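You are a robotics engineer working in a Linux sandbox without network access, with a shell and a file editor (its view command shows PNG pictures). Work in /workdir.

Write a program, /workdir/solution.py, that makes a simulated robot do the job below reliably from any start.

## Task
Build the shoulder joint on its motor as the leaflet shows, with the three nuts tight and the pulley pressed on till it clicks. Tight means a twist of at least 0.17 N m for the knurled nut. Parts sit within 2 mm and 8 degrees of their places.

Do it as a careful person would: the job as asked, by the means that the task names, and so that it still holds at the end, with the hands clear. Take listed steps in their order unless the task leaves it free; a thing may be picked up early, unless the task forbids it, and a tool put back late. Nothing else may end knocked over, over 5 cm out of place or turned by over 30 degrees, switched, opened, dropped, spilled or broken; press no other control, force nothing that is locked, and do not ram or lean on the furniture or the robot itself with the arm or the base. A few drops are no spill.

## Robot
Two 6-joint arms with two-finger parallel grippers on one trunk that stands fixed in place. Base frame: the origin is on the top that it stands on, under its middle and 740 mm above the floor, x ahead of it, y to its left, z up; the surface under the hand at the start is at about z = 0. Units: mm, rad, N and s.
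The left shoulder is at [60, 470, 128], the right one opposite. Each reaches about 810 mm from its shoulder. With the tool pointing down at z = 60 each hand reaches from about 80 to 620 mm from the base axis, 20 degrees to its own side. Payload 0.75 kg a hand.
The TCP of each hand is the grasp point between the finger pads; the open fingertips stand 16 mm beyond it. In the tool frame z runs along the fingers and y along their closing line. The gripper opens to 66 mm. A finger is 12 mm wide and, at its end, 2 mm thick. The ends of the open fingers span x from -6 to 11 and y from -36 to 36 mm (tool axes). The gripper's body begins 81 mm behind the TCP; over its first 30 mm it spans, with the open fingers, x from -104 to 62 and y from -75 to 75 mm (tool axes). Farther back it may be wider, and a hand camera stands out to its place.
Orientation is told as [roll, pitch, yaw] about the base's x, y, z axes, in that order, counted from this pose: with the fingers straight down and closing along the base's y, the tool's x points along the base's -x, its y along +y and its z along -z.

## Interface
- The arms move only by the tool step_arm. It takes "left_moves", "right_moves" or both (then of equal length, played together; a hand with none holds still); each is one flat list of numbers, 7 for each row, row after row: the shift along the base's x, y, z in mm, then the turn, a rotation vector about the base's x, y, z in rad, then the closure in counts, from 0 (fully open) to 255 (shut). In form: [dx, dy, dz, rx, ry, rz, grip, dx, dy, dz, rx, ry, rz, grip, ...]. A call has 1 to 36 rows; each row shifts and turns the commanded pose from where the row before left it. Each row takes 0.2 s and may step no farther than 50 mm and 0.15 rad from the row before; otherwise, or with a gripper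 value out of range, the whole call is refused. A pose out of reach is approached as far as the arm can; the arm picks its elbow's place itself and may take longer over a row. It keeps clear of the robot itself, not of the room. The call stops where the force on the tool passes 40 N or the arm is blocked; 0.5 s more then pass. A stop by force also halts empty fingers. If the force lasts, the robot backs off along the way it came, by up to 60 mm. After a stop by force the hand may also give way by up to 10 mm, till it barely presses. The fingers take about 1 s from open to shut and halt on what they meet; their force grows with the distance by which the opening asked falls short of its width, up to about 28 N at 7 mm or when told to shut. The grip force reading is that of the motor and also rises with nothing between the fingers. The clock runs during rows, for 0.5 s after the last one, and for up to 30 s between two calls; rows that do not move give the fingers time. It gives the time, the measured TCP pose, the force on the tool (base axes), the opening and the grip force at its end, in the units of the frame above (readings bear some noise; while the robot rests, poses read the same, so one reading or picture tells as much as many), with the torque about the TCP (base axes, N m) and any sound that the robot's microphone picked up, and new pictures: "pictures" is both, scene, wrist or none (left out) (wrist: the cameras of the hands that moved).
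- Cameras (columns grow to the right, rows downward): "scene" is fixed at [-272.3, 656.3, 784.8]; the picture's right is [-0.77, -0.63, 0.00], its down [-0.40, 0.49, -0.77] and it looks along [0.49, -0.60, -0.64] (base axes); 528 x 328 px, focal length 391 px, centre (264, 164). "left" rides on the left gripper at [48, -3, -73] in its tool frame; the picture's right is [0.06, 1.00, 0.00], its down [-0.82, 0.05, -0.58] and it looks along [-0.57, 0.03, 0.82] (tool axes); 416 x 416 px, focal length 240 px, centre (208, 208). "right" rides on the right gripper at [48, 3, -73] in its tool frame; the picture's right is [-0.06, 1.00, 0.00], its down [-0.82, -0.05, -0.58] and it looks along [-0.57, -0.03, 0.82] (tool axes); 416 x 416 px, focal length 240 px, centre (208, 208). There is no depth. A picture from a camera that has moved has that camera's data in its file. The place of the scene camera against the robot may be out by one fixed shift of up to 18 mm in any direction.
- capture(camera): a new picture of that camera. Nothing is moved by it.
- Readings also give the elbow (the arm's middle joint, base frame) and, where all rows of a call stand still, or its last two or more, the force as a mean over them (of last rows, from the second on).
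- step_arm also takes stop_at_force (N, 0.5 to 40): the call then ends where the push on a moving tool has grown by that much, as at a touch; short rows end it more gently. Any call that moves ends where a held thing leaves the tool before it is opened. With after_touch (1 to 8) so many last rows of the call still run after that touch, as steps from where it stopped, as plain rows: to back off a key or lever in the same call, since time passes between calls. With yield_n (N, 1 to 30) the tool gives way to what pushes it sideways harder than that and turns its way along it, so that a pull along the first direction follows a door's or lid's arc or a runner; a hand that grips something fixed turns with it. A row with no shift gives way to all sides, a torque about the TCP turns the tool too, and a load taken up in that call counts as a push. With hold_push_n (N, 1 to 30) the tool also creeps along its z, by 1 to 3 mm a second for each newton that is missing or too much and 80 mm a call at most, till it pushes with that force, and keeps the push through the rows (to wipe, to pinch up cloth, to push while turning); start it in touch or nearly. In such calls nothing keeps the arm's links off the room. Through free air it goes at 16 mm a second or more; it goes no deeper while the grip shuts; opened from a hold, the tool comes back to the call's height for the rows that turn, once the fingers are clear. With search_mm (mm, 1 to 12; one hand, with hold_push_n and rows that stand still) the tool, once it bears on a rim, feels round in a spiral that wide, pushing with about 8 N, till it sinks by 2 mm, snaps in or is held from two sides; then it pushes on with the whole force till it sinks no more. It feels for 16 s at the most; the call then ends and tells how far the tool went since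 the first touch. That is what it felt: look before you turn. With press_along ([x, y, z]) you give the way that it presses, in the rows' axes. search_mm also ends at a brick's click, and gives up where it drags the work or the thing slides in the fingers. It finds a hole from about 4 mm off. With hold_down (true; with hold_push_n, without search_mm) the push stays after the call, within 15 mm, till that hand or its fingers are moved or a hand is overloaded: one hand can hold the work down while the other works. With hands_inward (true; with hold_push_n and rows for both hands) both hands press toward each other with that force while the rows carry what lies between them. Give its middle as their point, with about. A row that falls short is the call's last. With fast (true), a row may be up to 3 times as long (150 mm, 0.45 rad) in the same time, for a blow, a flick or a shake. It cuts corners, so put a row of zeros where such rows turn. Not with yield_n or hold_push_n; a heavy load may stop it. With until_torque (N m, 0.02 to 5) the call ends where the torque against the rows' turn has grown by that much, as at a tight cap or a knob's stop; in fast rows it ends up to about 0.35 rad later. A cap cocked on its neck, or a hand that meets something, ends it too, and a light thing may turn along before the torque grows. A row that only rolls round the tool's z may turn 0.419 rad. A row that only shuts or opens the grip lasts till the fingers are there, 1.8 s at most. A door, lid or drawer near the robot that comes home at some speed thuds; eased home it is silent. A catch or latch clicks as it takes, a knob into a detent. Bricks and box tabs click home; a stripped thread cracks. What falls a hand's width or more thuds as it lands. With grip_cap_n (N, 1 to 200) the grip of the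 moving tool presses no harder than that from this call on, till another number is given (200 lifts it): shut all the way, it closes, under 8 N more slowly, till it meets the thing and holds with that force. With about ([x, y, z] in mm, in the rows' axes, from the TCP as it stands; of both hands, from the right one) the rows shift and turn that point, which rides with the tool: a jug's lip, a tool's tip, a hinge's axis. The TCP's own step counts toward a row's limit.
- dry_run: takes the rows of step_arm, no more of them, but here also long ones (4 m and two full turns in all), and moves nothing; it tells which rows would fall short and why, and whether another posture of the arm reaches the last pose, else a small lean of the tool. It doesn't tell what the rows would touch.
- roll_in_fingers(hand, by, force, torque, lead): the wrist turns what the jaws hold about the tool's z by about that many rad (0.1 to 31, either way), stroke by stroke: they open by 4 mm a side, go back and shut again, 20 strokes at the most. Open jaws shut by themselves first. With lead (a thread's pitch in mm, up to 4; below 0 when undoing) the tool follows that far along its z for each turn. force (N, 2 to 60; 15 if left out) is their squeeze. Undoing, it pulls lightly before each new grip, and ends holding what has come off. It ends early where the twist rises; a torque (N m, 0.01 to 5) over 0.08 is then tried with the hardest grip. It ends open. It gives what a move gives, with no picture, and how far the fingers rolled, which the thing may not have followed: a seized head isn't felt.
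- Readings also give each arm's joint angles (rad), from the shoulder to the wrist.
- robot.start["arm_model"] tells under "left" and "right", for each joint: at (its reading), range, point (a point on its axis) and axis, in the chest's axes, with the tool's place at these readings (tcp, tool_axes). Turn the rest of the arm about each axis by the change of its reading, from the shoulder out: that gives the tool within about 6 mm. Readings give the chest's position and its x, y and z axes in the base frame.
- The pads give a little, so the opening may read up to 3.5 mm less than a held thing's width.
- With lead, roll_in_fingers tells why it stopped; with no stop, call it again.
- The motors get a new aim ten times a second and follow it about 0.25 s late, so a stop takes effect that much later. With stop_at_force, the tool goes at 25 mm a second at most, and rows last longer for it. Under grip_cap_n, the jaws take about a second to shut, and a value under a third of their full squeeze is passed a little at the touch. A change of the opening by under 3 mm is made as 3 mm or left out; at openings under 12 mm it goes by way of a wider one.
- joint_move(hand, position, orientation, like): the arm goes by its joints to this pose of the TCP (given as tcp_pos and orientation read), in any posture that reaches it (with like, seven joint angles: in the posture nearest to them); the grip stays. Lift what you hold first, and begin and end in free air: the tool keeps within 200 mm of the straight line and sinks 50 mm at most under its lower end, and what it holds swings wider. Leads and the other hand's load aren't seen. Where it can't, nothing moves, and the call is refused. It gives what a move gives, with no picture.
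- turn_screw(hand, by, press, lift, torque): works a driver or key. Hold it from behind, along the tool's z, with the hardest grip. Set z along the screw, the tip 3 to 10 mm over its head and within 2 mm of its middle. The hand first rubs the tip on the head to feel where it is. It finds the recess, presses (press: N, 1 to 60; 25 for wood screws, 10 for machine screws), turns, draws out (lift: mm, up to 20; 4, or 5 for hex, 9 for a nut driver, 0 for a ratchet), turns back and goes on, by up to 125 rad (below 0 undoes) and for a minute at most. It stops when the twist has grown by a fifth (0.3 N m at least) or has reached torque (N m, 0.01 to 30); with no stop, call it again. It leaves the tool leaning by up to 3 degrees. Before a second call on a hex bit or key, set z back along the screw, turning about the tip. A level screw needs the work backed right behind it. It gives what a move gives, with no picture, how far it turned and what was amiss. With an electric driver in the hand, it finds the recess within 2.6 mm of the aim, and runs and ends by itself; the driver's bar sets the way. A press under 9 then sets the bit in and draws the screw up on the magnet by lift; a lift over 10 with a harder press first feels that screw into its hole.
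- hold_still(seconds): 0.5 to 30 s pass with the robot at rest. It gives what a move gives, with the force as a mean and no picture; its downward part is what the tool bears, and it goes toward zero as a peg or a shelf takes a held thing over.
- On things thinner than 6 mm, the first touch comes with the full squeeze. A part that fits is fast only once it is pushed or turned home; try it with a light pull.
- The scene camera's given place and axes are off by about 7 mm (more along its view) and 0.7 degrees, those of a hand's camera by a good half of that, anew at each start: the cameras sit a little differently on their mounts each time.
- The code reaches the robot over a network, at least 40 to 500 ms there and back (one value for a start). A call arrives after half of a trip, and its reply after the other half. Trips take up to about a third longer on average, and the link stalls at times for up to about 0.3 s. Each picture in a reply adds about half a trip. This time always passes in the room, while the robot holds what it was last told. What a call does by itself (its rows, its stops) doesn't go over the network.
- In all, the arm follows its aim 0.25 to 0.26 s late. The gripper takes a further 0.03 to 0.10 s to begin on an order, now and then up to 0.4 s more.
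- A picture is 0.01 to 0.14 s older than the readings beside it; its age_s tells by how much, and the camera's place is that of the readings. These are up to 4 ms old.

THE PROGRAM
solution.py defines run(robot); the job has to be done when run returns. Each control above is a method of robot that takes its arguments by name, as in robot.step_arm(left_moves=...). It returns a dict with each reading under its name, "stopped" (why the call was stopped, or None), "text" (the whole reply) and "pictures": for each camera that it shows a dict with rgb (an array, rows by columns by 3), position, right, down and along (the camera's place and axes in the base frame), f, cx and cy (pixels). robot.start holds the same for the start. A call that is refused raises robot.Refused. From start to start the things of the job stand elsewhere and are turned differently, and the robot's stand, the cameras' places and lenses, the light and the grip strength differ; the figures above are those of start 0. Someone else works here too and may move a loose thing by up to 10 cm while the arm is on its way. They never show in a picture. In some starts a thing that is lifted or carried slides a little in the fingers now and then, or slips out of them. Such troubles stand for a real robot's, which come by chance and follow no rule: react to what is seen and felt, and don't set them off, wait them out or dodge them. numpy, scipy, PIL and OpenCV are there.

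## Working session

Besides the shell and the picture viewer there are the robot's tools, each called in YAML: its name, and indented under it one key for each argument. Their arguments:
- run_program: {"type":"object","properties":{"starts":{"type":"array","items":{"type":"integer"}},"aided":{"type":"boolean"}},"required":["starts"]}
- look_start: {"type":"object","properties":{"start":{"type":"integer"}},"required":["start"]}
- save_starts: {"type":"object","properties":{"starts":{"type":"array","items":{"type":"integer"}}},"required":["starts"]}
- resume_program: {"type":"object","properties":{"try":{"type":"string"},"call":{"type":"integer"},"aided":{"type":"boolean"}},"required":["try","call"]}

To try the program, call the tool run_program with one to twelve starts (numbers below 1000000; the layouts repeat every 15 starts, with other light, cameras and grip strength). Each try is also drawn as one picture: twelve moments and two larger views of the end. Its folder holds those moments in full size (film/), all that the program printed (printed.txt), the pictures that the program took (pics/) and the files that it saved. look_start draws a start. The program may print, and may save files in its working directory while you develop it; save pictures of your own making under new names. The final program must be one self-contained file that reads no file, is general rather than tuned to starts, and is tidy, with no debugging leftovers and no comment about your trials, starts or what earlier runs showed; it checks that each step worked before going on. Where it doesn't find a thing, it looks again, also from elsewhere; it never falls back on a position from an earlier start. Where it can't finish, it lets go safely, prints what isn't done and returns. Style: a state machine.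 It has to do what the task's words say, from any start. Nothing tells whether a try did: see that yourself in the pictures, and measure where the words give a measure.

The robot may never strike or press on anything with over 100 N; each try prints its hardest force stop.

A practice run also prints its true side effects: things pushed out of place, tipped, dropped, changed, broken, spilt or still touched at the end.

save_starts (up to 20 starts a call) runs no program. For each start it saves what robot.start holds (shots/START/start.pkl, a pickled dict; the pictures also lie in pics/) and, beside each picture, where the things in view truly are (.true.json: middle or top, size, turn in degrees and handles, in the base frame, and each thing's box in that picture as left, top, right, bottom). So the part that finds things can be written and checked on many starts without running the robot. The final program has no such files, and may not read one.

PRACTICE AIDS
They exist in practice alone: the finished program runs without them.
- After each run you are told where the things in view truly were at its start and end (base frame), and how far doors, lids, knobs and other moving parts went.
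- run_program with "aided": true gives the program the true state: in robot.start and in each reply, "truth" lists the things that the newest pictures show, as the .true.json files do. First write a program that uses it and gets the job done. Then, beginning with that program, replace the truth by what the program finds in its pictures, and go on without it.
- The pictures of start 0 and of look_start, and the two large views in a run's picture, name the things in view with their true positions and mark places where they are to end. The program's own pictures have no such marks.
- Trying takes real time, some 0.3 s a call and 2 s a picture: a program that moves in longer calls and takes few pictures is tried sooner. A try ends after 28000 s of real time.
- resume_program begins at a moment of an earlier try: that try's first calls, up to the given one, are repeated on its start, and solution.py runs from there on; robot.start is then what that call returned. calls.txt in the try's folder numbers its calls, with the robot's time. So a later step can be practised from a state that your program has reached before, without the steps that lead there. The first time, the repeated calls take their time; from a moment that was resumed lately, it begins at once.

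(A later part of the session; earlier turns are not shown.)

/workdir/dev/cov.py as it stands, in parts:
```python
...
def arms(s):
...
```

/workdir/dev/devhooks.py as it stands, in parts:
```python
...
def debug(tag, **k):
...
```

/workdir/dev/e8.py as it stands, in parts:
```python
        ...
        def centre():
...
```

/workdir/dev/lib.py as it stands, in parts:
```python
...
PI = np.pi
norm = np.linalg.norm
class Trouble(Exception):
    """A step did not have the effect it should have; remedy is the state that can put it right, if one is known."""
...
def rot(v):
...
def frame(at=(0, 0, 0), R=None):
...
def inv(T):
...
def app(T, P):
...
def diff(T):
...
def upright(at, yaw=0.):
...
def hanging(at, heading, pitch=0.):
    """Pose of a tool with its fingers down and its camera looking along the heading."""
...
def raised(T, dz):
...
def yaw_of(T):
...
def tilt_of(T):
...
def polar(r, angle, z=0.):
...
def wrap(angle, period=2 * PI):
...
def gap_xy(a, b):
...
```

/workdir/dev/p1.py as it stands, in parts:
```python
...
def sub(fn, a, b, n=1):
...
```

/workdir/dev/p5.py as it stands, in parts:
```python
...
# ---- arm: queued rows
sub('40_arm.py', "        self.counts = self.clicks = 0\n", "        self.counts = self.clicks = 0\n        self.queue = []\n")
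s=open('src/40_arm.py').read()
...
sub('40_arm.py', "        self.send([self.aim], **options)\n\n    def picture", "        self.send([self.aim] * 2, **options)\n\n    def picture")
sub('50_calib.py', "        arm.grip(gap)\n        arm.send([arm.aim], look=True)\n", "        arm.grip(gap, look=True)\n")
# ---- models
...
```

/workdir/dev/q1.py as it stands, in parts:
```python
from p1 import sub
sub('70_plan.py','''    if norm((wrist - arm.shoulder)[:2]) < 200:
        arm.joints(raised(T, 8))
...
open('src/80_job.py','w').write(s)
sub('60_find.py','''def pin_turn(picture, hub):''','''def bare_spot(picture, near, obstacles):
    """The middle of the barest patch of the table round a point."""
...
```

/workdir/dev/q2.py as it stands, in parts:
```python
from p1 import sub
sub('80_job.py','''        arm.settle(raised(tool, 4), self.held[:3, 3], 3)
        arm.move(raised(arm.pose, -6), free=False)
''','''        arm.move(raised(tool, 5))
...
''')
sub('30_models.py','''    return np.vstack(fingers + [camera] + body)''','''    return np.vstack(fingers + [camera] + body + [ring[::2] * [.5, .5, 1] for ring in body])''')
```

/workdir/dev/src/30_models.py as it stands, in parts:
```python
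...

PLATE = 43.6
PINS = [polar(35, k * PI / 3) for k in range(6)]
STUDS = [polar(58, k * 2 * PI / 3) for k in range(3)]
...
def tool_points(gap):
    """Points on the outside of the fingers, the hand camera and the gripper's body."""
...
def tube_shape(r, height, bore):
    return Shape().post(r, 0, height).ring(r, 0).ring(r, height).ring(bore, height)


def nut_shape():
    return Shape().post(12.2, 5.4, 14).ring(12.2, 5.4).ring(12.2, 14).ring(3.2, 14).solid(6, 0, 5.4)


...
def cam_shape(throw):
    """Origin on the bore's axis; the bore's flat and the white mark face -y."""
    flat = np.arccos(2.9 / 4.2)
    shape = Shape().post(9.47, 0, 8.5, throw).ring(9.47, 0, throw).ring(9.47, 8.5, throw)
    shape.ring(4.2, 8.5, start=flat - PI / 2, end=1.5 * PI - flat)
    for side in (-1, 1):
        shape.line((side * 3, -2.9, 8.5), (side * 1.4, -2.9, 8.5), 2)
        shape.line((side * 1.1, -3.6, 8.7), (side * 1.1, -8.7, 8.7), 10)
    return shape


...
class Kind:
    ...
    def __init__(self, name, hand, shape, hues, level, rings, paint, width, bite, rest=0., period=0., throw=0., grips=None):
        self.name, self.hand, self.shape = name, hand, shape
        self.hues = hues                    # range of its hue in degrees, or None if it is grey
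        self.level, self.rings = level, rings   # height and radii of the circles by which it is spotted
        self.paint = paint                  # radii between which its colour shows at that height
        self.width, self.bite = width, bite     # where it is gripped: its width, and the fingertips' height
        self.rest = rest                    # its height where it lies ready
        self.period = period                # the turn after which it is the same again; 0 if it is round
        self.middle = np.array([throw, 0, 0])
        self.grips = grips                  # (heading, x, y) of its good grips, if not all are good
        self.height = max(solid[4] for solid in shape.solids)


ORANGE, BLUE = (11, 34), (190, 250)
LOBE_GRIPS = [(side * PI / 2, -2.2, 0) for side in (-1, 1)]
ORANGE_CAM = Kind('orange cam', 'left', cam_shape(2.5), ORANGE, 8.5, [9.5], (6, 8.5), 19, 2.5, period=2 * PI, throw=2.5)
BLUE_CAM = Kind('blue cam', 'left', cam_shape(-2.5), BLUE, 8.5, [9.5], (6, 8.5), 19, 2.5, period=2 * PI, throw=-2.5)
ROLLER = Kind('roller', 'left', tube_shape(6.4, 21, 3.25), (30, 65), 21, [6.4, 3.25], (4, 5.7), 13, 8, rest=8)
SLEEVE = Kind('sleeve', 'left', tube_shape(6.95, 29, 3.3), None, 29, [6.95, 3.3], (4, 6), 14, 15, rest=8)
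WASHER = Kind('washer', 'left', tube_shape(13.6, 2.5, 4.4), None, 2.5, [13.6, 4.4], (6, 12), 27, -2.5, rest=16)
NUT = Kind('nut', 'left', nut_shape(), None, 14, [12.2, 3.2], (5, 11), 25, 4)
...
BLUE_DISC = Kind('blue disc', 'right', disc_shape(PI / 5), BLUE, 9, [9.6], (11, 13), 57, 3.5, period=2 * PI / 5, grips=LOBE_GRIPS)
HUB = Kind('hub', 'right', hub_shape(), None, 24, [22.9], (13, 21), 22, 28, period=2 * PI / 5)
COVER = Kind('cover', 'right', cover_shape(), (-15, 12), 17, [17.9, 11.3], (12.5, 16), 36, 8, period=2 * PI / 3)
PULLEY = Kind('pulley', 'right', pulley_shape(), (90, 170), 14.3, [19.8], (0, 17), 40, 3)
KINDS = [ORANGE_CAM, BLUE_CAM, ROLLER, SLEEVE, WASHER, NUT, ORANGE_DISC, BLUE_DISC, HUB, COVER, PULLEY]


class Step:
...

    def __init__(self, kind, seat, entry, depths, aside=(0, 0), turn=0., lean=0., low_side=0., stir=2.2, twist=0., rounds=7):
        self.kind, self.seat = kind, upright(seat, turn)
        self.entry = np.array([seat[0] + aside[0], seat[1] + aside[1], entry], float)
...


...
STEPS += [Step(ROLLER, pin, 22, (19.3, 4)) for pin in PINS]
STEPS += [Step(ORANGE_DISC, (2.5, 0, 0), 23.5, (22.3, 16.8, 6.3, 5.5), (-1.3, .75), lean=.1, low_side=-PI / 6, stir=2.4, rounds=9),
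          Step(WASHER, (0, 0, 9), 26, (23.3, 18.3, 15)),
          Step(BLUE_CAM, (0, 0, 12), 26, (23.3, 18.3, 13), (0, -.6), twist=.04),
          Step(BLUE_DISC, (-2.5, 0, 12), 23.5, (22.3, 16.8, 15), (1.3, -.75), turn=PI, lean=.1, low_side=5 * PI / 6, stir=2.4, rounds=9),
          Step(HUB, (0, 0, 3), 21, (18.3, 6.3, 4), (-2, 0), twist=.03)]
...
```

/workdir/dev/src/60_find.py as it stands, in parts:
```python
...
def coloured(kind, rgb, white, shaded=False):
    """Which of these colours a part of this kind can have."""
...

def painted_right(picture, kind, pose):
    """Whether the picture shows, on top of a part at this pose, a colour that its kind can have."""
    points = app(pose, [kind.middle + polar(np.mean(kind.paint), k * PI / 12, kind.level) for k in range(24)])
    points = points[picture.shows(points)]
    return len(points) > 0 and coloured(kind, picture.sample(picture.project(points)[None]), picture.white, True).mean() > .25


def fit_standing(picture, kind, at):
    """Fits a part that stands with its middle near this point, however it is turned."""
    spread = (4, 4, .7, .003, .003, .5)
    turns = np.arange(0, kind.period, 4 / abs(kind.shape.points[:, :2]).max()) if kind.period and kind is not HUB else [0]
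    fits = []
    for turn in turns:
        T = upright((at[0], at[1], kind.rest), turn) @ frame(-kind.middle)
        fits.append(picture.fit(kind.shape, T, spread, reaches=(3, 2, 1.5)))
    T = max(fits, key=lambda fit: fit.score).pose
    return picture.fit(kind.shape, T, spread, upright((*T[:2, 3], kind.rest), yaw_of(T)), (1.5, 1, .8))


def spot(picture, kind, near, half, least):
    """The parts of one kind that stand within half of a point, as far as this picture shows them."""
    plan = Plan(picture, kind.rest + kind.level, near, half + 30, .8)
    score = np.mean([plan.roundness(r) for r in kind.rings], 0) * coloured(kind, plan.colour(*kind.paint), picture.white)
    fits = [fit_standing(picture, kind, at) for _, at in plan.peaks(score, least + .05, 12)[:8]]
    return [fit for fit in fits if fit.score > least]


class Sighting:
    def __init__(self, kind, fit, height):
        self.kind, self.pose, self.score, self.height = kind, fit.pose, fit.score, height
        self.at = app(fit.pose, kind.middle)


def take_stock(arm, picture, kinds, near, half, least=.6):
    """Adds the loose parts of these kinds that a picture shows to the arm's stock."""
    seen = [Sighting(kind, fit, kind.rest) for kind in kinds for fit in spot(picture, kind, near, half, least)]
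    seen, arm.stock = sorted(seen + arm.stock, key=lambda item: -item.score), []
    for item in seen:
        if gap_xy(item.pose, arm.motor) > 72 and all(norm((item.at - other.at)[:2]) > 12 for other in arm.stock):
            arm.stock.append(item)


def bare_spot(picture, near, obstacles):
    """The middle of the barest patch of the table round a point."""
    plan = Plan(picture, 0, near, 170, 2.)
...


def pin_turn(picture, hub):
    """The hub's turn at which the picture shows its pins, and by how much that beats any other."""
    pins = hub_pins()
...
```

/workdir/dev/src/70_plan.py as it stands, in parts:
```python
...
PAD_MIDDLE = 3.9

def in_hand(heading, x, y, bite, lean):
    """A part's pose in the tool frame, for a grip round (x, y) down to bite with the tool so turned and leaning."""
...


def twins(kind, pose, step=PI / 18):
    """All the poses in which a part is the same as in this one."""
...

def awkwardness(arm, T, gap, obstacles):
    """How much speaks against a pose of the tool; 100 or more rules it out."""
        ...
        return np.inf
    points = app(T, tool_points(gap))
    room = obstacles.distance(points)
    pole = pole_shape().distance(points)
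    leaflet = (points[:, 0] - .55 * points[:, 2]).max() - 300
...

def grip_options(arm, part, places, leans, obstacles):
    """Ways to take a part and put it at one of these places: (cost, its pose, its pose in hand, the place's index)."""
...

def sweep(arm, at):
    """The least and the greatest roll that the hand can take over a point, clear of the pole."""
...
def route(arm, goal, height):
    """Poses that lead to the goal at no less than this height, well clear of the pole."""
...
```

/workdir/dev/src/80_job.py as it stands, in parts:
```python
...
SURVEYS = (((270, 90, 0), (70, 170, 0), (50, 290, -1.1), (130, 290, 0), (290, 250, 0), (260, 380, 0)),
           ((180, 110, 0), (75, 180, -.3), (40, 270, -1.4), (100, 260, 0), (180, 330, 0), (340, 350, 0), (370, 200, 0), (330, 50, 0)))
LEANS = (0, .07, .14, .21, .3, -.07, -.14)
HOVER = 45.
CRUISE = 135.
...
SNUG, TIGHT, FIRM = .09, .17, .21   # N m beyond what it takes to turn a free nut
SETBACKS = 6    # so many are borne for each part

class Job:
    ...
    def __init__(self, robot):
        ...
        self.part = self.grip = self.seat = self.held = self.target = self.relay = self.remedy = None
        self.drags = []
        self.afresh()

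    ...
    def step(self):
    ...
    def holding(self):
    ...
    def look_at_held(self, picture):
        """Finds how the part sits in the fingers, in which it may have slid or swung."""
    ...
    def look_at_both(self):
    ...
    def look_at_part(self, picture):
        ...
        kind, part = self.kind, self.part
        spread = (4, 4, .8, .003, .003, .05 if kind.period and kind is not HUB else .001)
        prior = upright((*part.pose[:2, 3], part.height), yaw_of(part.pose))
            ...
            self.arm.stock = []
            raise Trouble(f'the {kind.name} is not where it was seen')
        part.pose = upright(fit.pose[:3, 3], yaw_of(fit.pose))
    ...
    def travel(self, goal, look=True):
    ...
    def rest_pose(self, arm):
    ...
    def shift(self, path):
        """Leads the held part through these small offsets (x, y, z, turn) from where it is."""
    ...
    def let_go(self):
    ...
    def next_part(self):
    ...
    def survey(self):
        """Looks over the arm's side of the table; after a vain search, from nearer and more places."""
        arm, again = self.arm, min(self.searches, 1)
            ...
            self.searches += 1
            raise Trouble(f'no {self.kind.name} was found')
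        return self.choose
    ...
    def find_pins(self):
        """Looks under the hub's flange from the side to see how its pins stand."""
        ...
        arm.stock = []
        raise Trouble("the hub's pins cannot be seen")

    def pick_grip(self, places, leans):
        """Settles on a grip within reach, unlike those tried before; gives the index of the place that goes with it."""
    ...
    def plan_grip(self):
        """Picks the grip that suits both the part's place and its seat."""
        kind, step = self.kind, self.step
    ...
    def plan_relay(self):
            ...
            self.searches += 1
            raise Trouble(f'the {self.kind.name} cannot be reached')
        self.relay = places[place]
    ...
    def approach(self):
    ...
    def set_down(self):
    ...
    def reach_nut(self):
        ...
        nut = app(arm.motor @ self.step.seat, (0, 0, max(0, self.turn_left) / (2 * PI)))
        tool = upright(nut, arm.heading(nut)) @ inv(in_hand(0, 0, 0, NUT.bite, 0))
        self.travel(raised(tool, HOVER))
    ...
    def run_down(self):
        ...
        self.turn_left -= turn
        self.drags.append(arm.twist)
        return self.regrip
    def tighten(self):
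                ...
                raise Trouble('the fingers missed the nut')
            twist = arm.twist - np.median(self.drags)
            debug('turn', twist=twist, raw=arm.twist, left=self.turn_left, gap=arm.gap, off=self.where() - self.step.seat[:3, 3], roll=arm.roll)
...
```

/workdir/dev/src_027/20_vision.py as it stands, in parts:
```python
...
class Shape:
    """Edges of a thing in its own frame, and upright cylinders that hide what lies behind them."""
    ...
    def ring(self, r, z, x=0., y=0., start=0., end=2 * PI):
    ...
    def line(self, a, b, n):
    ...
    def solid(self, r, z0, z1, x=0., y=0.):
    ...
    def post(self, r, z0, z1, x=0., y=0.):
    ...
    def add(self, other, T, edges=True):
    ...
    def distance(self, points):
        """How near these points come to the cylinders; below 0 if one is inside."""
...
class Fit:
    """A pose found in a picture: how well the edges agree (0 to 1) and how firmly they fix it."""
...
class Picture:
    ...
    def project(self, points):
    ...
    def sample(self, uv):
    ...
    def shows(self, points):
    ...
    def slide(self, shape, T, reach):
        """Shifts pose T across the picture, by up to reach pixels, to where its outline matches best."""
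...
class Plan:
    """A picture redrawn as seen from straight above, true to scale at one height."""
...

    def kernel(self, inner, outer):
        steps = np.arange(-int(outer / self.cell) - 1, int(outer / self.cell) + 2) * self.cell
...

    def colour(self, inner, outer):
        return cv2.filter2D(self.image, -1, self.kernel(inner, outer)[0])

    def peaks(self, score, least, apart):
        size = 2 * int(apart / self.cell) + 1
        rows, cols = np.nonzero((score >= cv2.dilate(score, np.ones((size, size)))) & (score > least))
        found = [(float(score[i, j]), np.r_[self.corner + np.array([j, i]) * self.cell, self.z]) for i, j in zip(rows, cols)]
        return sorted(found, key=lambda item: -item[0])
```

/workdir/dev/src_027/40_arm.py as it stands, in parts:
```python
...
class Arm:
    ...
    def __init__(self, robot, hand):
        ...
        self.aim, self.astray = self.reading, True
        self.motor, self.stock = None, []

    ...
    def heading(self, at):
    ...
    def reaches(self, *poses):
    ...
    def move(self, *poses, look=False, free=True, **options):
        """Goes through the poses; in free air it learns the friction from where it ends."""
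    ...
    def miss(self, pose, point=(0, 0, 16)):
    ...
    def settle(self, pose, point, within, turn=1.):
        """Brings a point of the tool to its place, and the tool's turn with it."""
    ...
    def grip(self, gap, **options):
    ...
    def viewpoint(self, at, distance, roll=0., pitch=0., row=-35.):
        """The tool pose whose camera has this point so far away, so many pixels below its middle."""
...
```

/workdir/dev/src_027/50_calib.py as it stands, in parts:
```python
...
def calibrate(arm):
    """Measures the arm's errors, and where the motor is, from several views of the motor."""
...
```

```bash
cd /workdir/dev; cat > q3.py <<'E'
from p1 import sub
def cut(fn,a,b,new):
    s=open('src/'+fn).read();i=s.index(a);j=s.index(b,i) if b else len(s);open('src/'+fn,'w').write(s[:i]+new+s[j:])
# ---- vision
cut('20_vision.py','    def kernel(self, inner, outer):','    def colour(self','''    def offsets(self, reach):
        """The cells round one cell, as complex numbers."""
        steps = np.arange(-int(reach / self.cell) - 1, int(reach / self.cell) + 2) * self.cell
        return steps + 1j * steps[:, None]

    def kernel(self, inner, outer):
        offsets = self.offsets(outer)
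        k = np.clip(np.minimum(abs(offsets) - inner, outer - abs(offsets)) / self.cell + .5, 0, 1)
        return k / k.sum(), np.angle(offsets)

    def roundness(self, r):
        """For each cell, how much of a circle of radius r round it is an edge."""
        k, angle = self.kernel(r - self.cell, r + self.cell)
        return cv2.filter2D(self.cos2, -1, k * np.cos(2 * angle)) + cv2.filter2D(self.sin2, -1, k * np.sin(2 * angle))

    def squareness(self, length, width, angle):
        """For each cell, how much of a rectangle round it, lying at this angle, is an edge."""
        offsets = self.offsets(np.hypot(length, width) / 2) * np.exp(-1j * angle)
        beyond_end, beyond_side = abs(offsets.real) - length / 2, abs(offsets.imag) - width / 2
        ends, sides = (abs(beyond_end) < 1) & (beyond_side < -1), (abs(beyond_side) < 1) & (beyond_end < -1)
        facing = self.cos2 * float(np.cos(2 * angle)) + self.sin2 * float(np.sin(2 * angle))
        return cv2.filter2D(facing, -1, (ends / ends.sum() - sides / sides.sum()) / 2)

''')
# ---- models
sub('30_models.py','''    return Shape().post(r, 0, height).ring(r, 0).ring(r, height).ring(bore, height)''','''    return Shape().post(r, 0, height).ring(r, 0).ring(r, height).ring(bore, 0).ring(bore, height)''')
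sub('30_models.py','''    return Shape().post(12.2, 5.4, 14).ring(12.2, 5.4).ring(12.2, 14).ring(3.2, 14).solid(6, 0, 5.4)''','''    head = Shape().post(12.2, 5.4, 14).ring(12.2, 5.4).ring(12.2, 14).ring(3.2, 14)
    return head.post(6, 0, 5.4).ring(6, 0).ring(6, 5.4).ring(3.2, 0)''')
sub('30_models.py','''    shape.ring(4.2, 8.5, start=flat - PI / 2, end=1.5 * PI - flat)
    for side in (-1, 1):
        shape.line((side * 3, -2.9, 8.5), (side * 1.4, -2.9, 8.5), 2)
''','''    for z in (0, 8.5):
        shape.ring(4.2, z, start=flat - PI / 2, end=1.5 * PI - flat)
    shape.line((-3, -2.9, 0), (3, -2.9, 0), 7)
    for side in (-1, 1):
        shape.line((side * 3, -2.9, 8.5), (side * 1.4, -2.9, 8.5), 2)
''')
sub('30_models.py','''        self.height = max(solid[4] for solid in shape.solids)
''','''        self.height = max(solid[4] for solid in shape.solids)
        bottom, top = shape.solids[0][3:]
        self.length, self.centre = top - bottom, self.middle + (0, 0, (bottom + top) / 2)   # of its round body

    def resting(self, at, level, yaw, posture):
        """Its pose in this posture on a surface at this level, with its centre over a point."""
        z = level + {STANDING: self.centre[2], LYING: self.width / 2, FLIPPED: self.height - self.centre[2]}[posture]
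        return upright((at[0], at[1], z), yaw) @ frame(R=rot([0, posture, 0])) @ frame(-self.centre)
''')
sub('30_models.py','''PLATE = 43.6
''','''PLATE, BOARD = 43.6, 8.     # heights of the motor's plate and of the peg board
STANDING, LYING, FLIPPED = 0., PI / 2, PI
''')
sub('30_models.py',"13, 8, rest=8)","13, 8, rest=BOARD)");sub('30_models.py',"14, 15, rest=8)","14, 15, rest=BOARD)")
sub('30_models.py','''ORANGE_DISC, BLUE_DISC, HUB, COVER, PULLEY]
''','''ORANGE_DISC, BLUE_DISC, HUB, COVER, PULLEY]
TUMBLES = {ROLLER: [LYING], SLEEVE: [LYING], NUT: [LYING, FLIPPED], ORANGE_CAM: [LYING, FLIPPED], BLUE_CAM: [LYING, FLIPPED]}
''')
sub('30_models.py',"low_side=-PI / 6, stir=2.4, rounds=9)","low_side=-PI / 6, twist=.06)")
sub('30_models.py',"low_side=5 * PI / 6, stir=2.4, rounds=9)","low_side=5 * PI / 6, twist=.06)")
sub('30_models.py',"stir=2.2, twist=0., rounds=7","stir=2.3, twist=0., rounds=7")
# ---- finding
cut('60_find.py','def painted_right(','def bare_spot(','''def painted_right(picture, kind, pose):
    """Whether the picture shows, on top of a part at this pose, a colour that its kind can have."""
    points = app(pose, [kind.middle + polar(np.mean(kind.paint), k * PI / 12, kind.level) for k in range(24)])
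    if pose[2, 2] < .7:
        points = app(pose, kind.centre) + [polar(.3 * min(kind.length, kind.width) if pose[2, 2] > -.7 else 8, k) for k in range(24)]
    points = points[picture.shows(points)]
    return len(points) > 0 and coloured(kind, picture.sample(picture.project(points)[None]), picture.white, True).mean() > .25


def leeway(kind, pose, turn):
    """How far a fit may stray from a resting pose, in the part's own axes."""
    if abs(pose[2, 2]) < .7:
        return .7, 4, 4, .2, .003, .001
    return 4, 4, .7, .003, .003, turn if kind.period and kind is not HUB else .001


def fit_resting(picture, kind, at, level, posture=STANDING, turns=None):
    """Fits a part that rests with its centre near this point, however it is turned."""
    if turns is None:
        turns = np.arange(0, kind.period, 4 / abs(kind.shape.points[:, :2]).max()) if kind.period and kind is not HUB else [0]
    poses = [kind.resting(at, level, turn, posture) for turn in turns]
    spread = leeway(kind, poses[0], .5)
    T = max((picture.fit(kind.shape, T, spread, reaches=(3, 2, 1.5)) for T in poses), key=lambda fit: fit.score).pose
    return Sighting(kind, picture.fit(kind.shape, T, spread, kind.resting(app(T, kind.centre), level, yaw_of(T), posture), (1.5, 1, .8)), level, posture)


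class Sighting:
    """A loose part: its pose, the level of what it rests on, and its posture there."""

    def __init__(self, kind, fit, level, posture=STANDING):
        self.kind, self.pose, self.score, self.level, self.posture = kind, fit.pose, fit.score, level, posture

    @property
    def at(self):
        return app(self.pose, self.kind.centre)


def spot(picture, kind, near, half, least, level, posture):
    """The parts of one kind that rest in this way within half of a point, as far as this picture shows them."""
    if posture == LYING:
        plan, angles = Plan(picture, level + kind.width / 2, near, half + 30, .8), np.arange(16) * PI / 16
        scores = np.array([plan.squareness(kind.length, kind.width, angle) for angle in angles])
        found = plan.peaks(scores.max(0) * coloured(kind, plan.colour(-1, 4), picture.white), .7 * least, 12)[:8]
        seen = [fit_resting(picture, kind, at, level, posture, angles[scores[:, i, j].argmax()] + np.array([0, PI])) for at, (i, j) in found]
    else:
        plan = Plan(picture, level + kind.level, near, half + 30, .8)
        score = np.mean([plan.roundness(r) for r in kind.rings], 0) * coloured(kind, plan.colour(*kind.paint), picture.white)
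        seen = [fit_resting(picture, kind, at, level, posture) for at, _ in plan.peaks(score, .7 * least + .23, 12)[:8]]
    return [item for item in seen if item.score > least]


def spot_fallen(picture, kind, near, half, least, levels):
    return [item for level in levels for posture in [STANDING] + TUMBLES.get(kind, []) for item in spot(picture, kind, near, half, least, level, posture)]


def take_stock(arm, seen):
    """Adds sightings to the arm's stock; of those at one place, the clearest is kept."""
    seen, arm.stock = sorted(seen + arm.stock, key=lambda item: -item.score), []
    for item in seen:
        if gap_xy(item.pose, arm.motor) > 72 and all(norm((item.at - other.at)[:2]) > 12 for other in arm.stock):
            arm.stock.append(item)


''')
sub('20_vision.py','''        found = [(float(score[i, j]), np.r_[self.corner + np.array([j, i]) * self.cell, self.z]) for i, j in zip(rows, cols)]
        return sorted(found, key=lambda item: -item[0])''','''        return [(self.point(cell), cell) for cell in sorted(zip(rows, cols), key=lambda cell: -score[cell])]''')
sub('20_vision.py','''    def peaks(self, score, least, apart):
''','''    def point(self, cell):
        return np.r_[self.corner + np.array(cell[::-1]) * self.cell, self.z]

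    def peaks(self, score, least, apart):
        """The points and cells at which a score peaks, the highest first."""
''')
sub('50_calib.py','for _, at in plan.peaks','for at, _ in plan.peaks')
cut('60_find.py','def bare_spot(','def pin_turn(','''def bare_spot(picture, near, drawback):
    """The middle of the barest patch of the table round a point; drawback tells what else speaks against a place."""
    plan = Plan(picture, 0, near, 170, 2.)
    clutter = cv2.filter2D(np.hypot(plan.cos2, plan.sin2) + .3 * (1 - plan.valid), -1, plan.kernel(-2, 60)[0])
    cells = [(i, j) for i in range(35, 136, 10) for j in range(35, 136, 10)]
    return plan.point(min(cells, key=lambda cell: 1000 * clutter[cell] + drawback(plan.point(cell))))


''')
# ---- planning
cut('70_plan.py','def in_hand(','def twins(','''def in_hand(heading, point, lean=0.):
    """A part's pose in the tool frame, with the fingertips at a point of it and the tool so turned and leaning."""
    return inv(hanging(point, heading, lean) @ frame((-PAD_MIDDLE, 0, -16)))


''')
cut('70_plan.py','def grip_options(','def sweep(','''def rate_grips(arm, kind, takes, holds, puts, obstacles):
    """Ways to bring a part from one of some poses to one of others: (cost, first pose, pose in hand, last pose)."""
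    for held in holds:
        there, put = min(((awkwardness(arm, T @ inv(held), kind.width + 4, obstacles), T) for T in puts), key=lambda pair: pair[0])
        for take in takes if there < 220 else []:
            here = awkwardness(arm, take @ inv(held), kind.width + 9, obstacles)
            if here < 100:
                yield here + there + 200 * max(tilt_of(T @ inv(held)) for T in (take, put)), take, held, put


def upright_grips(arm, part, place, leans, obstacles):
    """Ways to move a standing part to a place; the tool leans only if it has to."""
    kind, options = part.kind, []
    bite = kind.bite if part.level >= kind.rest else max(kind.bite, .5)
    grips = kind.grips or [(turn, *kind.middle[:2]) for turn in np.arange(0, kind.period or .1, PI / 18)]
    for lean in leans:
        if all(option[0] > 14 for option in options):
            holds = [in_hand(turn, (x, y, bite + 5.5 * abs(lean)), lean) for turn, x, y in grips]
            options += rate_grips(arm, kind, twins(kind, part.pose), holds, twins(kind, place), obstacles)
    return options


def righting_grips(arm, part, at, obstacles):
    """Ways to tip a fallen part a quarter turn towards standing: the tool leans one way to take it, the other to put it."""
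    kind, body = part.kind, part.pose @ frame(part.kind.centre)
    over, turns = frame(R=rot([PI, 0, 0])), [upright((0, 0, 0), k * PI / 6) for k in range(12)]
    if part.posture == FLIPPED:
        takes, tip, height = [body @ over @ turn for turn in turns], PI / 2, kind.width / 2
    else:
        takes, tip = [body] + [body @ over] * (kind in (ROLLER, SLEEVE)), .2
        height = kind.centre[2] + .08 * kind.width
    puts = [frame(at + (0, 0, height)) @ turn @ frame(R=rot([0, tip, 0])) for turn in turns]
    holds = [in_hand(turn, (2, 0, -.5), -lean * np.cos(turn)) for turn in (0, PI) for lean in (.7, .8, .9, 1.)]
    return [(cost, part.pose, held @ inv(take) @ part.pose, put @ inv(take) @ part.pose)
            for cost, take, held, put in rate_grips(arm, kind, takes, holds, puts, obstacles)]


''')
sub('70_plan.py','''    points = app(T, tool_points(gap))
    room = obstacles.distance(points)
''','''    outside = tool_points(gap)
    points = app(T, outside)
    room = min(obstacles.distance(points), 5 + (points[:, 2] - .12 * (16 - outside[:, 2])).min())
''')
# ---- job
sub('80_job.py','in_hand(0, 0, 0, NUT.bite, 0)','in_hand(0, (0, 0, NUT.bite))')
sub('80_job.py',"SETBACKS = 6 ","SETBACKS = 8 ")
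sub('80_job.py',"        self.drags = []\n","        self.fallen = set()\n")
sub('80_job.py',"self.drags.append","arm.drags.append");sub('80_job.py',"np.median(self.drags)","np.median(arm.drags or [0])")
sub('40_arm.py',"self.motor, self.stock = None, []","self.motor, self.stock, self.drags = None, [], []")
cut('80_job.py','''        spread = (4, 4, .8, .003, .003, .05 if kind.period''','''        debug('refit\'''','''        prior = kind.resting(part.at, part.level, yaw_of(part.pose), part.posture)
        fit = picture.fit(kind.shape, picture.slide(kind.shape, part.pose, 20), leeway(kind, prior, .05), prior)
''')
sub('80_job.py','''        part.pose = upright(fit.pose[:3, 3], yaw_of(fit.pose))
''','''        part.pose = fit.pose
''')
cut('80_job.py','''            if stirring:
                path = []''','''            else:
                self.shift([(miss[0], miss[1], max''','''            if stirring:
                path, vigour = [], min(1 + .4 * rounds, 2.4)
                for k in range(16):
                    x, y, _ = miss + polar(step.stir * vigour * min(1, (k + 1) / 2, (15 - k) / 6), step.low_side + (-1) ** rounds * k * PI / 5)
                    twist = step.twist * min(vigour, 1.5) * np.sin((k + 1) * PI / 4) * (-1) ** (rounds // 2)
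                    path.append((x, y, -(2, 3, 1.5)[rounds % 3] * min(1, (k + 1) / 2), turn + twist))
                self.shift(path)
''')
sub('80_job.py','where it sticks, it is stirred round in a small circle.','where it sticks, it is stirred and twisted to and fro.')
cut('80_job.py','    def next_part(self):','    def find_pins(self):','''    def next_part(self):
        """Each kind of part has its hand; the other one helps out if that has searched in vain twice."""
        if not self.todo:
            return self.finish
        arm = next(arm for hand, arm in self.arms.items() if (hand == self.kind.hand) != (self.searches == 2))
        if self.arm not in (None, arm):
            self.travel(self.rest_pose(self.arm), look=False)
        self.arm, self.part = arm, None
        if arm.motor is None:
            calibrate(arm)
        return self.choose if any(item.kind is self.kind for item in arm.stock) else self.survey

    def survey(self):
        """Looks over the arm's side of the table; after a vain search, from nearer and more places."""
        arm, again = self.arm, min(self.searches, 1)
        arm.stock = []
        side = np.sign(arm.shoulder[1])
        for x, y, roll in SURVEYS[again]:
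            at = np.array([x, y * side, 0.])
            self.travel(arm.viewpoint(at, 310 - 40 * again, side * (roll + .5 * (self.searches > 2)), .12, -110))
            picture = arm.picture()
            take_stock(arm, [item for kind in KINDS for item in spot(picture, kind, at, 210, .6, kind.rest, STANDING)])
            if self.kind in self.fallen:
                take_stock(arm, spot_fallen(picture, self.kind, at, 210, .6 - .15 * again, [BOARD / 2]))
        debug('stock', items=[(s.kind.name, *map(int, s.at[:2]), round(s.score, 2), round(s.posture, 1)) for s in arm.stock])
        if not any(item.kind is self.kind for item in arm.stock):
            self.searches += 1
            self.fallen.add(self.kind)
            raise Trouble(f'no {self.kind.name} was found')
        return self.choose

    def choose(self):
        def promise(item):
            return item.score - .3 * (item.posture != STANDING) - .3 * sum(norm((item.at - at)[:2]) < 10 for at in self.letdowns)
        self.part = max((item for item in self.arm.stock if item.kind is self.kind), key=promise)
        return self.find_pins if self.kind is HUB else self.examine if self.kind in self.fallen else self.plan_grip

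    def examine(self):
        """Looks from near by at a part that may have fallen, to see how it lies and on what."""
        arm, kind, seen = self.arm, self.kind, []
        views = [arm.viewpoint(self.part.at, 140, roll, pitch, -55) for roll in np.arange(-4, 5) / 2 for pitch in (0, .2)]
        self.travel(min(views, key=lambda T: awkwardness(arm, T, 66, self.obstacles())))
        seen = spot_fallen(arm.picture(), kind, self.part.at, 15, .4, sorted({0, BOARD, kind.rest}))
        debug('examine', seen=[(*map(int, s.at), round(s.score, 2), s.level, round(s.posture, 1)) for s in seen])
        if not seen:
            self.lose_sight()
        part = max(seen, key=lambda item: item.score)
        arm.stock, self.part = [part if item is self.part else item for item in arm.stock], part
        return self.plan_grip

''')
sub('80_job.py','''        arm, kind, seen = self.arm, self.kind, []
        views = [arm.viewpoint(self.part.at, 140''','''        arm, kind, obstacles = self.arm, self.kind, self.obstacles()
        views = [arm.viewpoint(self.part.at, 140''')
sub('80_job.py','awkwardness(arm, T, 66, self.obstacles())))','awkwardness(arm, T, 66, obstacles)))')
sub('80_job.py','''            self.letdowns.append(part.at)
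            self.arm.stock = []
            raise Trouble(f'the {kind.name} is not where it was seen')
''','''            self.lose_sight()
''')
sub('80_job.py','''    def look_at_part(self, picture):''','''    def lose_sight(self):
        self.letdowns.append(self.part.at)
        self.arm.stock = []
        if len(self.letdowns) > 1:
            self.fallen.add(self.kind)
        raise Trouble(f'the {self.kind.name} is not as it was seen')

    def look_at_part(self, picture):''')
sub('80_job.py','''                fit = fit_standing(picture, HUB, app(picture.slide(HUB.shape, part.pose, 12), HUB.middle))
''','''                fit = fit_resting(picture, HUB, picture.slide(HUB.shape, part.pose, 12)[:3, 3], part.level)
''')
sub('80_job.py','''        self.letdowns.append(part.at)
        arm.stock = []
        raise Trouble("the hub's pins cannot be seen")
''','''        self.lose_sight()
''')
cut('80_job.py','    def pick_grip(self','    def approach(self):','''    def pick_grip(self, options):
        """Settles on a grip within reach, unlike those tried before, and gives the place that goes with it."""
        def cost(option):
            tool = option[1] @ inv(option[2])
            return option[0] + 30 * sum(norm(diff(inv(tool) @ other) / [30, 30, 30, .25, .25, .25]) < 1 for other in self.tried)
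        for _ in range(min(10, len(options))):
            price, pose, held, place = min(options, key=cost)
            tool = pose @ inv(held)
            self.tried.append(tool)
            if self.arm.reaches(*route(self.arm, raised(tool, HOVER), CRUISE), tool):
                self.grip, self.part.pose = held, pose
                debug('choose', kind=self.kind.name, cost=price, at=self.part.at, roll=wrap(yaw_of(tool) - self.arm.heading(tool[:3, 3])), lean=tilt_of(tool))
                return place

    def plan_grip(self):
        """Picks the grip that suits both the part's place and its seat."""
        arm, kind, place = self.arm, self.kind, None
        if self.part.posture == STANDING:
            leans = (0,) if kind is NUT or kind.grips else LEANS
            place = self.pick_grip(upright_grips(arm, self.part, self.lowest(self.step.seat), leans, self.obstacles()))
        if place is None:
            raise Trouble(f'the {kind.name} cannot go to its seat from where it is', self.plan_relay)
        self.seat, self.relay = upright(self.step.seat[:3, 3], yaw_of(inv(arm.motor) @ place)), None
        return self.approach

    def plan_relay(self):
        """Finds a bare spot on which the part is stood, so that it can be taken from there in a better grip."""
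        def drawback(at):
            return awkwardness(arm, hanging(at + (0, 0, 20), arm.heading(at)), 66, obstacles) + 3 * max(0, 100 - obstacles.distance(at[None]))
        arm, part, obstacles = self.arm, self.part, self.obstacles()
        near = np.array([190, .5 * arm.shoulder[1], 0])
        self.travel(arm.viewpoint(near, 330, 0, .12, -110))
        at = bare_spot(arm.picture(), near, drawback)
        if self.holding():
            places = [frame(at) @ turn @ frame(-self.kind.middle) for turn in twins(ROLLER, np.eye(4))]
            self.relay = min(places, key=lambda T: awkwardness(arm, T @ inv(self.held), 66, obstacles))
            return self.set_down
        if part.posture == STANDING:
            self.relay = self.pick_grip(upright_grips(arm, part, upright(at), LEANS + (-.3, .45, -.45), obstacles))
        else:
            self.relay = self.pick_grip(righting_grips(arm, part, at, obstacles))
        debug('relay', at=at, ok=self.relay is not None)
        if self.relay is None:
            self.letdowns.append(part.at)
            self.searches += 1
            raise Trouble(f'the {self.kind.name} cannot be reached')
        return self.approach

''')
sub('80_job.py','''    def tool_at(self, point''','''    def lowest(self, seat):
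        """The lowest pose that the part gets to on its way to this seat while it is held."""
        return raised(self.arm.motor @ seat, self.step.goals[-1][2] - seat[2, 3] - 1)

    def tool_at(self, point''')
sub('80_job.py','''        self.held = frame((0, (app(self.grip, kind.middle) - app(held, kind.middle))[1], 0)) @ held''','''        self.held = frame((0, (app(self.grip, kind.centre) - app(held, kind.centre))[1], 0)) @ held''')
cut('80_job.py','    def set_down(self):','    # ---- states: putting it','''    def set_down(self):
        arm, self.on_motor = self.arm, False
        self.travel(raised(self.relay @ inv(self.held), 25))
        self.look_at_held(arm.picture())
        arm.move(raised(self.relay @ inv(self.held), 5))
        arm.move(raised(self.relay @ inv(self.held), -1), free=False)
        pose = arm.pose @ self.held
        self.let_go()
        self.relay = None
        arm.stock.append(Sighting(self.kind, Fit(self.kind.resting(app(pose, self.kind.centre), 0, yaw_of(pose), STANDING), 2.), 0))
        return self.choose

''')
sub('80_job.py','''        self.look_at_both()
        arm.settle(''','''        self.look_at_both()
        planned, room = (self.obstacles().distance(app(self.lowest(self.seat) @ inv(held), tool_points(arm.gap))) for held in (self.grip, self.held))
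        debug('room', planned=planned, room=room)
        if room < min(0, planned) - 1.2:
            raise Trouble(f'the {self.kind.name} has slid in the fingers', self.plan_relay)
        arm.settle(''')
sub('80_job.py','''        if self.held is not None and (self.captive or not self.holding()):
            self.let_go()
''','''        if self.held is not None and (self.captive or not self.holding()):
            if not self.captive:
                self.fallen.add(self.kind)
            self.let_go()
''')
sub('80_job.py','''        if self.holding():
            return self.carry
''','''        if self.holding():
            return self.plan_relay if self.setbacks % 3 == 0 and self.relay is None else self.carry
''')
E
python3 q3.py && ./build.sh && grep -n "\.height\b\|Sighting(" src/*.py
```

```text
src/30_models.py:141:        self.height = max(solid[4] for solid in shape.solids)
src/30_models.py:147:        z = level + {STANDING: self.centre[2], LYING: self.width / 2, FLIPPED: self.height - self.centre[2]}[posture]
src/60_find.py:37:    return Sighting(kind, picture.fit(kind.shape, T, spread, kind.resting(app(T, kind.centre), level, yaw_of(T), posture), (1.5, 1, .8)), level, posture)
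src/80_job.py:367:        arm.stock.append(Sighting(self.kind, Fit(self.kind.resting(app(pose, self.kind.centre), 0, yaw_of(pose), STANDING), 2.), 0))
src/80_job.py:431:                self.part = Sighting(kind, fit, fit.pose[2, 3])
```

```bash
cd /workdir/dev; wc -l src/*.py; cat build.sh; cat res.py; cat devhooks.py 2>/dev/null | head -150
```

```text
   99 src/10_geom.py
  241 src/20_vision.py
  193 src/30_models.py
  273 src/40_arm.py
   85 src/50_calib.py
   92 src/60_find.py
   96 src/70_plan.py
  633 src/80_job.py
 1712 total
#!/bin/bash
cd /workdir/dev; cat src/*.py > lib.py
if [ -z "$1" ]; then cp lib.py ../solution.py; else cat lib.py devhooks.py "$@" > ../solution.py; fi
python3 -c "import ast;ast.parse(open('/workdir/solution.py').read())"
"""res.py RUN CALL STATE [STOP] -> builds solution.py that resumes there; res.py STOP -> builds one from the start"""
import sys,glob,pickle,zlib,base64,os
a=sys.argv[1:]
if len(a)<3: t='STOP = %s\n'%(a[0] if a else 99)
else:
    st=pickle.load(open(sorted(glob.glob(f'/workdir/runs/{a[0]}*'))[0]+'/log.pkl','rb'))['states']
    t='RESUME = (%r, %s)\nSTOP = %s\n'%(base64.b64encode(zlib.compress(st[int(a[1]),a[2]])),a[1],a[3] if len(a)>3 else 99)
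open('/workdir/dev/_cfg.py','w').write(t);os.system('/workdir/dev/build.sh _cfg.py '+os.environ.get('X',''))


# ---- development only
import pickle as _pickle, time as _time, base64 as _b64, zlib as _zlib, traceback as _tb
LOG = []; NOTES = []; LINES = []; BASE = [0]; STATES = {}
class Overtime(BaseException): pass
T0 = _time.time(); MAX_REAL = 4800; MAX_CALLS = 1300
class Proxy:
    def __init__(s, r): s._r = r; s.start = r.start; s.Refused = r.Refused
    def __getattr__(s, name):
        f = getattr(s._r, name)
        def g(**k):
            if _time.time() - T0 > MAX_REAL or len(LOG) > MAX_CALLS: raise Overtime()
            rep = f(**k)
            LOG.append(dict(n=BASE[0] + len(LOG) + 1, name=name, args=k, reply={a: b for a, b in rep.items() if a != 'pictures'}, pics=list(rep.get('pictures') or [])))
            extra = [l for l in rep['text'].split('\n') if not l.startswith(('left_', 'right_', 't:', 'chest', 'left joints allow', 'right joints allow', 'every row', 'hardest press', 'stops so far'))and l.strip()]
            if extra: LINES.append('    %d %s says: %s' % (LOG[-1]['n'], name, ' | '.join(extra)[:400]))
            return rep
        return g
def note(tag, **k): NOTES.append(dict(tag=tag, n=BASE[0] + len(LOG), **k))
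def _f(v):
    if isinstance(v, (float, np.floating)): return '%.2f' % v
    if isinstance(v, np.ndarray) and v.shape == (6,): v = v * [1, 1, 1, 57.3, 57.3, 57.3]
    if isinstance(v, np.ndarray): return '[' + ' '.join('%.2f' % x for x in v.ravel()) + ']'
    return str(v)
def debug(tag, **k):
    note(tag, **k); LINES.append('  %d %s ' % (BASE[0] + len(LOG), tag) + ' '.join('%s=%s' % (a, _f(b)) for a, b in k.items()))
def dump():
    open('trace.txt', 'w').write('\n'.join(LINES) + '\n'); _pickle.dump(dict(log=LOG, notes=NOTES, states=STATES), open('log.pkl', 'wb'))
_picture = Arm.picture
def _lpicture(s, *a, **k):
    p = _picture(s, *a, **k)
    note('pic', hand=s.hand, q=s.q, gap=s.gap, pose=p.pose, zero=s.zero, mount=s.mount, f=p.f); return p
Arm.picture = _lpicture
np.set_printoptions(precision=2, suppress=True, linewidth=200)
def _plain(v):
    if isinstance(v, Kind): return ('K', KINDS.index(v))
    if isinstance(v, Step): return ('S', STEPS.index(v))
    if isinstance(v, Sighting): return ('G', {a: _plain(b) for a, b in vars(v).items()})
    if isinstance(v, list): return ('L', [_plain(x) for x in v])
    return ('V', v)
def _rich(v):
    t, x = v
    if t == 'G': o = Sighting.__new__(Sighting); o.__dict__.update({a: _rich(b) for a, b in x.items()}); return o
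    return KINDS[x] if t == 'K' else STEPS[x] if t == 'S' else [_rich(y) for y in x] if t == 'L' else x
def snapshot(job, state):
    d = dict(state=state, hand=job.arm and job.arm.hand, job={a: _plain(b) for a, b in vars(job).items() if a not in ('robot', 'arms', 'arm') and not callable(b)},
             arms={h: {a: _plain(b) for a, b in vars(m).items() if a not in ('robot', 'reply')} for h, m in job.arms.items()})
    STATES[BASE[0] + len(LOG), state] = _pickle.dumps(d)
def restore(robot, blob, n):
    d = _pickle.loads(_zlib.decompress(_b64.b64decode(blob))); BASE[0] = n
    class R0: pass
    init = Arm.__init__; Arm.__init__ = lambda s, r, h: None
    job = Job(robot); Arm.__init__ = init
    job.__dict__.update({a: _rich(b) for a, b in d['job'].items()})
    for h, m in d['arms'].items():
        a = job.arms[h]; a.__dict__.update({k: _rich(b) for k, b in m.items()}); a.robot = robot; a.reply = {'pictures': {}}
        if job.part is not None: a.stock = [job.part if s.kind is job.part.kind and np.allclose(s.pose, job.part.pose) else s for s in a.stock]
    job.arm = job.arms.get(d['hand'])
    return job, getattr(job, d['state'])
RESUME = None; STOP = 99; SKIP = 0
def run(robot):
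    global T0
    robot = Proxy(robot); T0 = t0 = _time.time()
    if RESUME: job, state = restore(robot, *RESUME)
    else: job = Job(robot); state = job.start; job.todo = job.todo[SKIP:]
    try:
        while state and len(job.done) < STOP:
            LINES.append('%d %s %s t=%s' % (BASE[0] + len(LOG), state.__name__.upper(), job.todo[0].kind.name if job.todo else '', next((l['reply']['t'] for l in LOG[::-1] if 't' in l['reply']), 0)))
            snapshot(job, state.__name__)
            if _time.time() - T0 > MAX_REAL or len(LINES) > 6000: raise Overtime()
            state = job.advance(state) if hasattr(job, 'advance') else state()
    except (Exception, Overtime) as e:
        LINES.append(_tb.format_exc()); print('EXC', repr(e))
    finally:
        print('done', len(job.done), 'real', int(_time.time() - t0)); dump()
```

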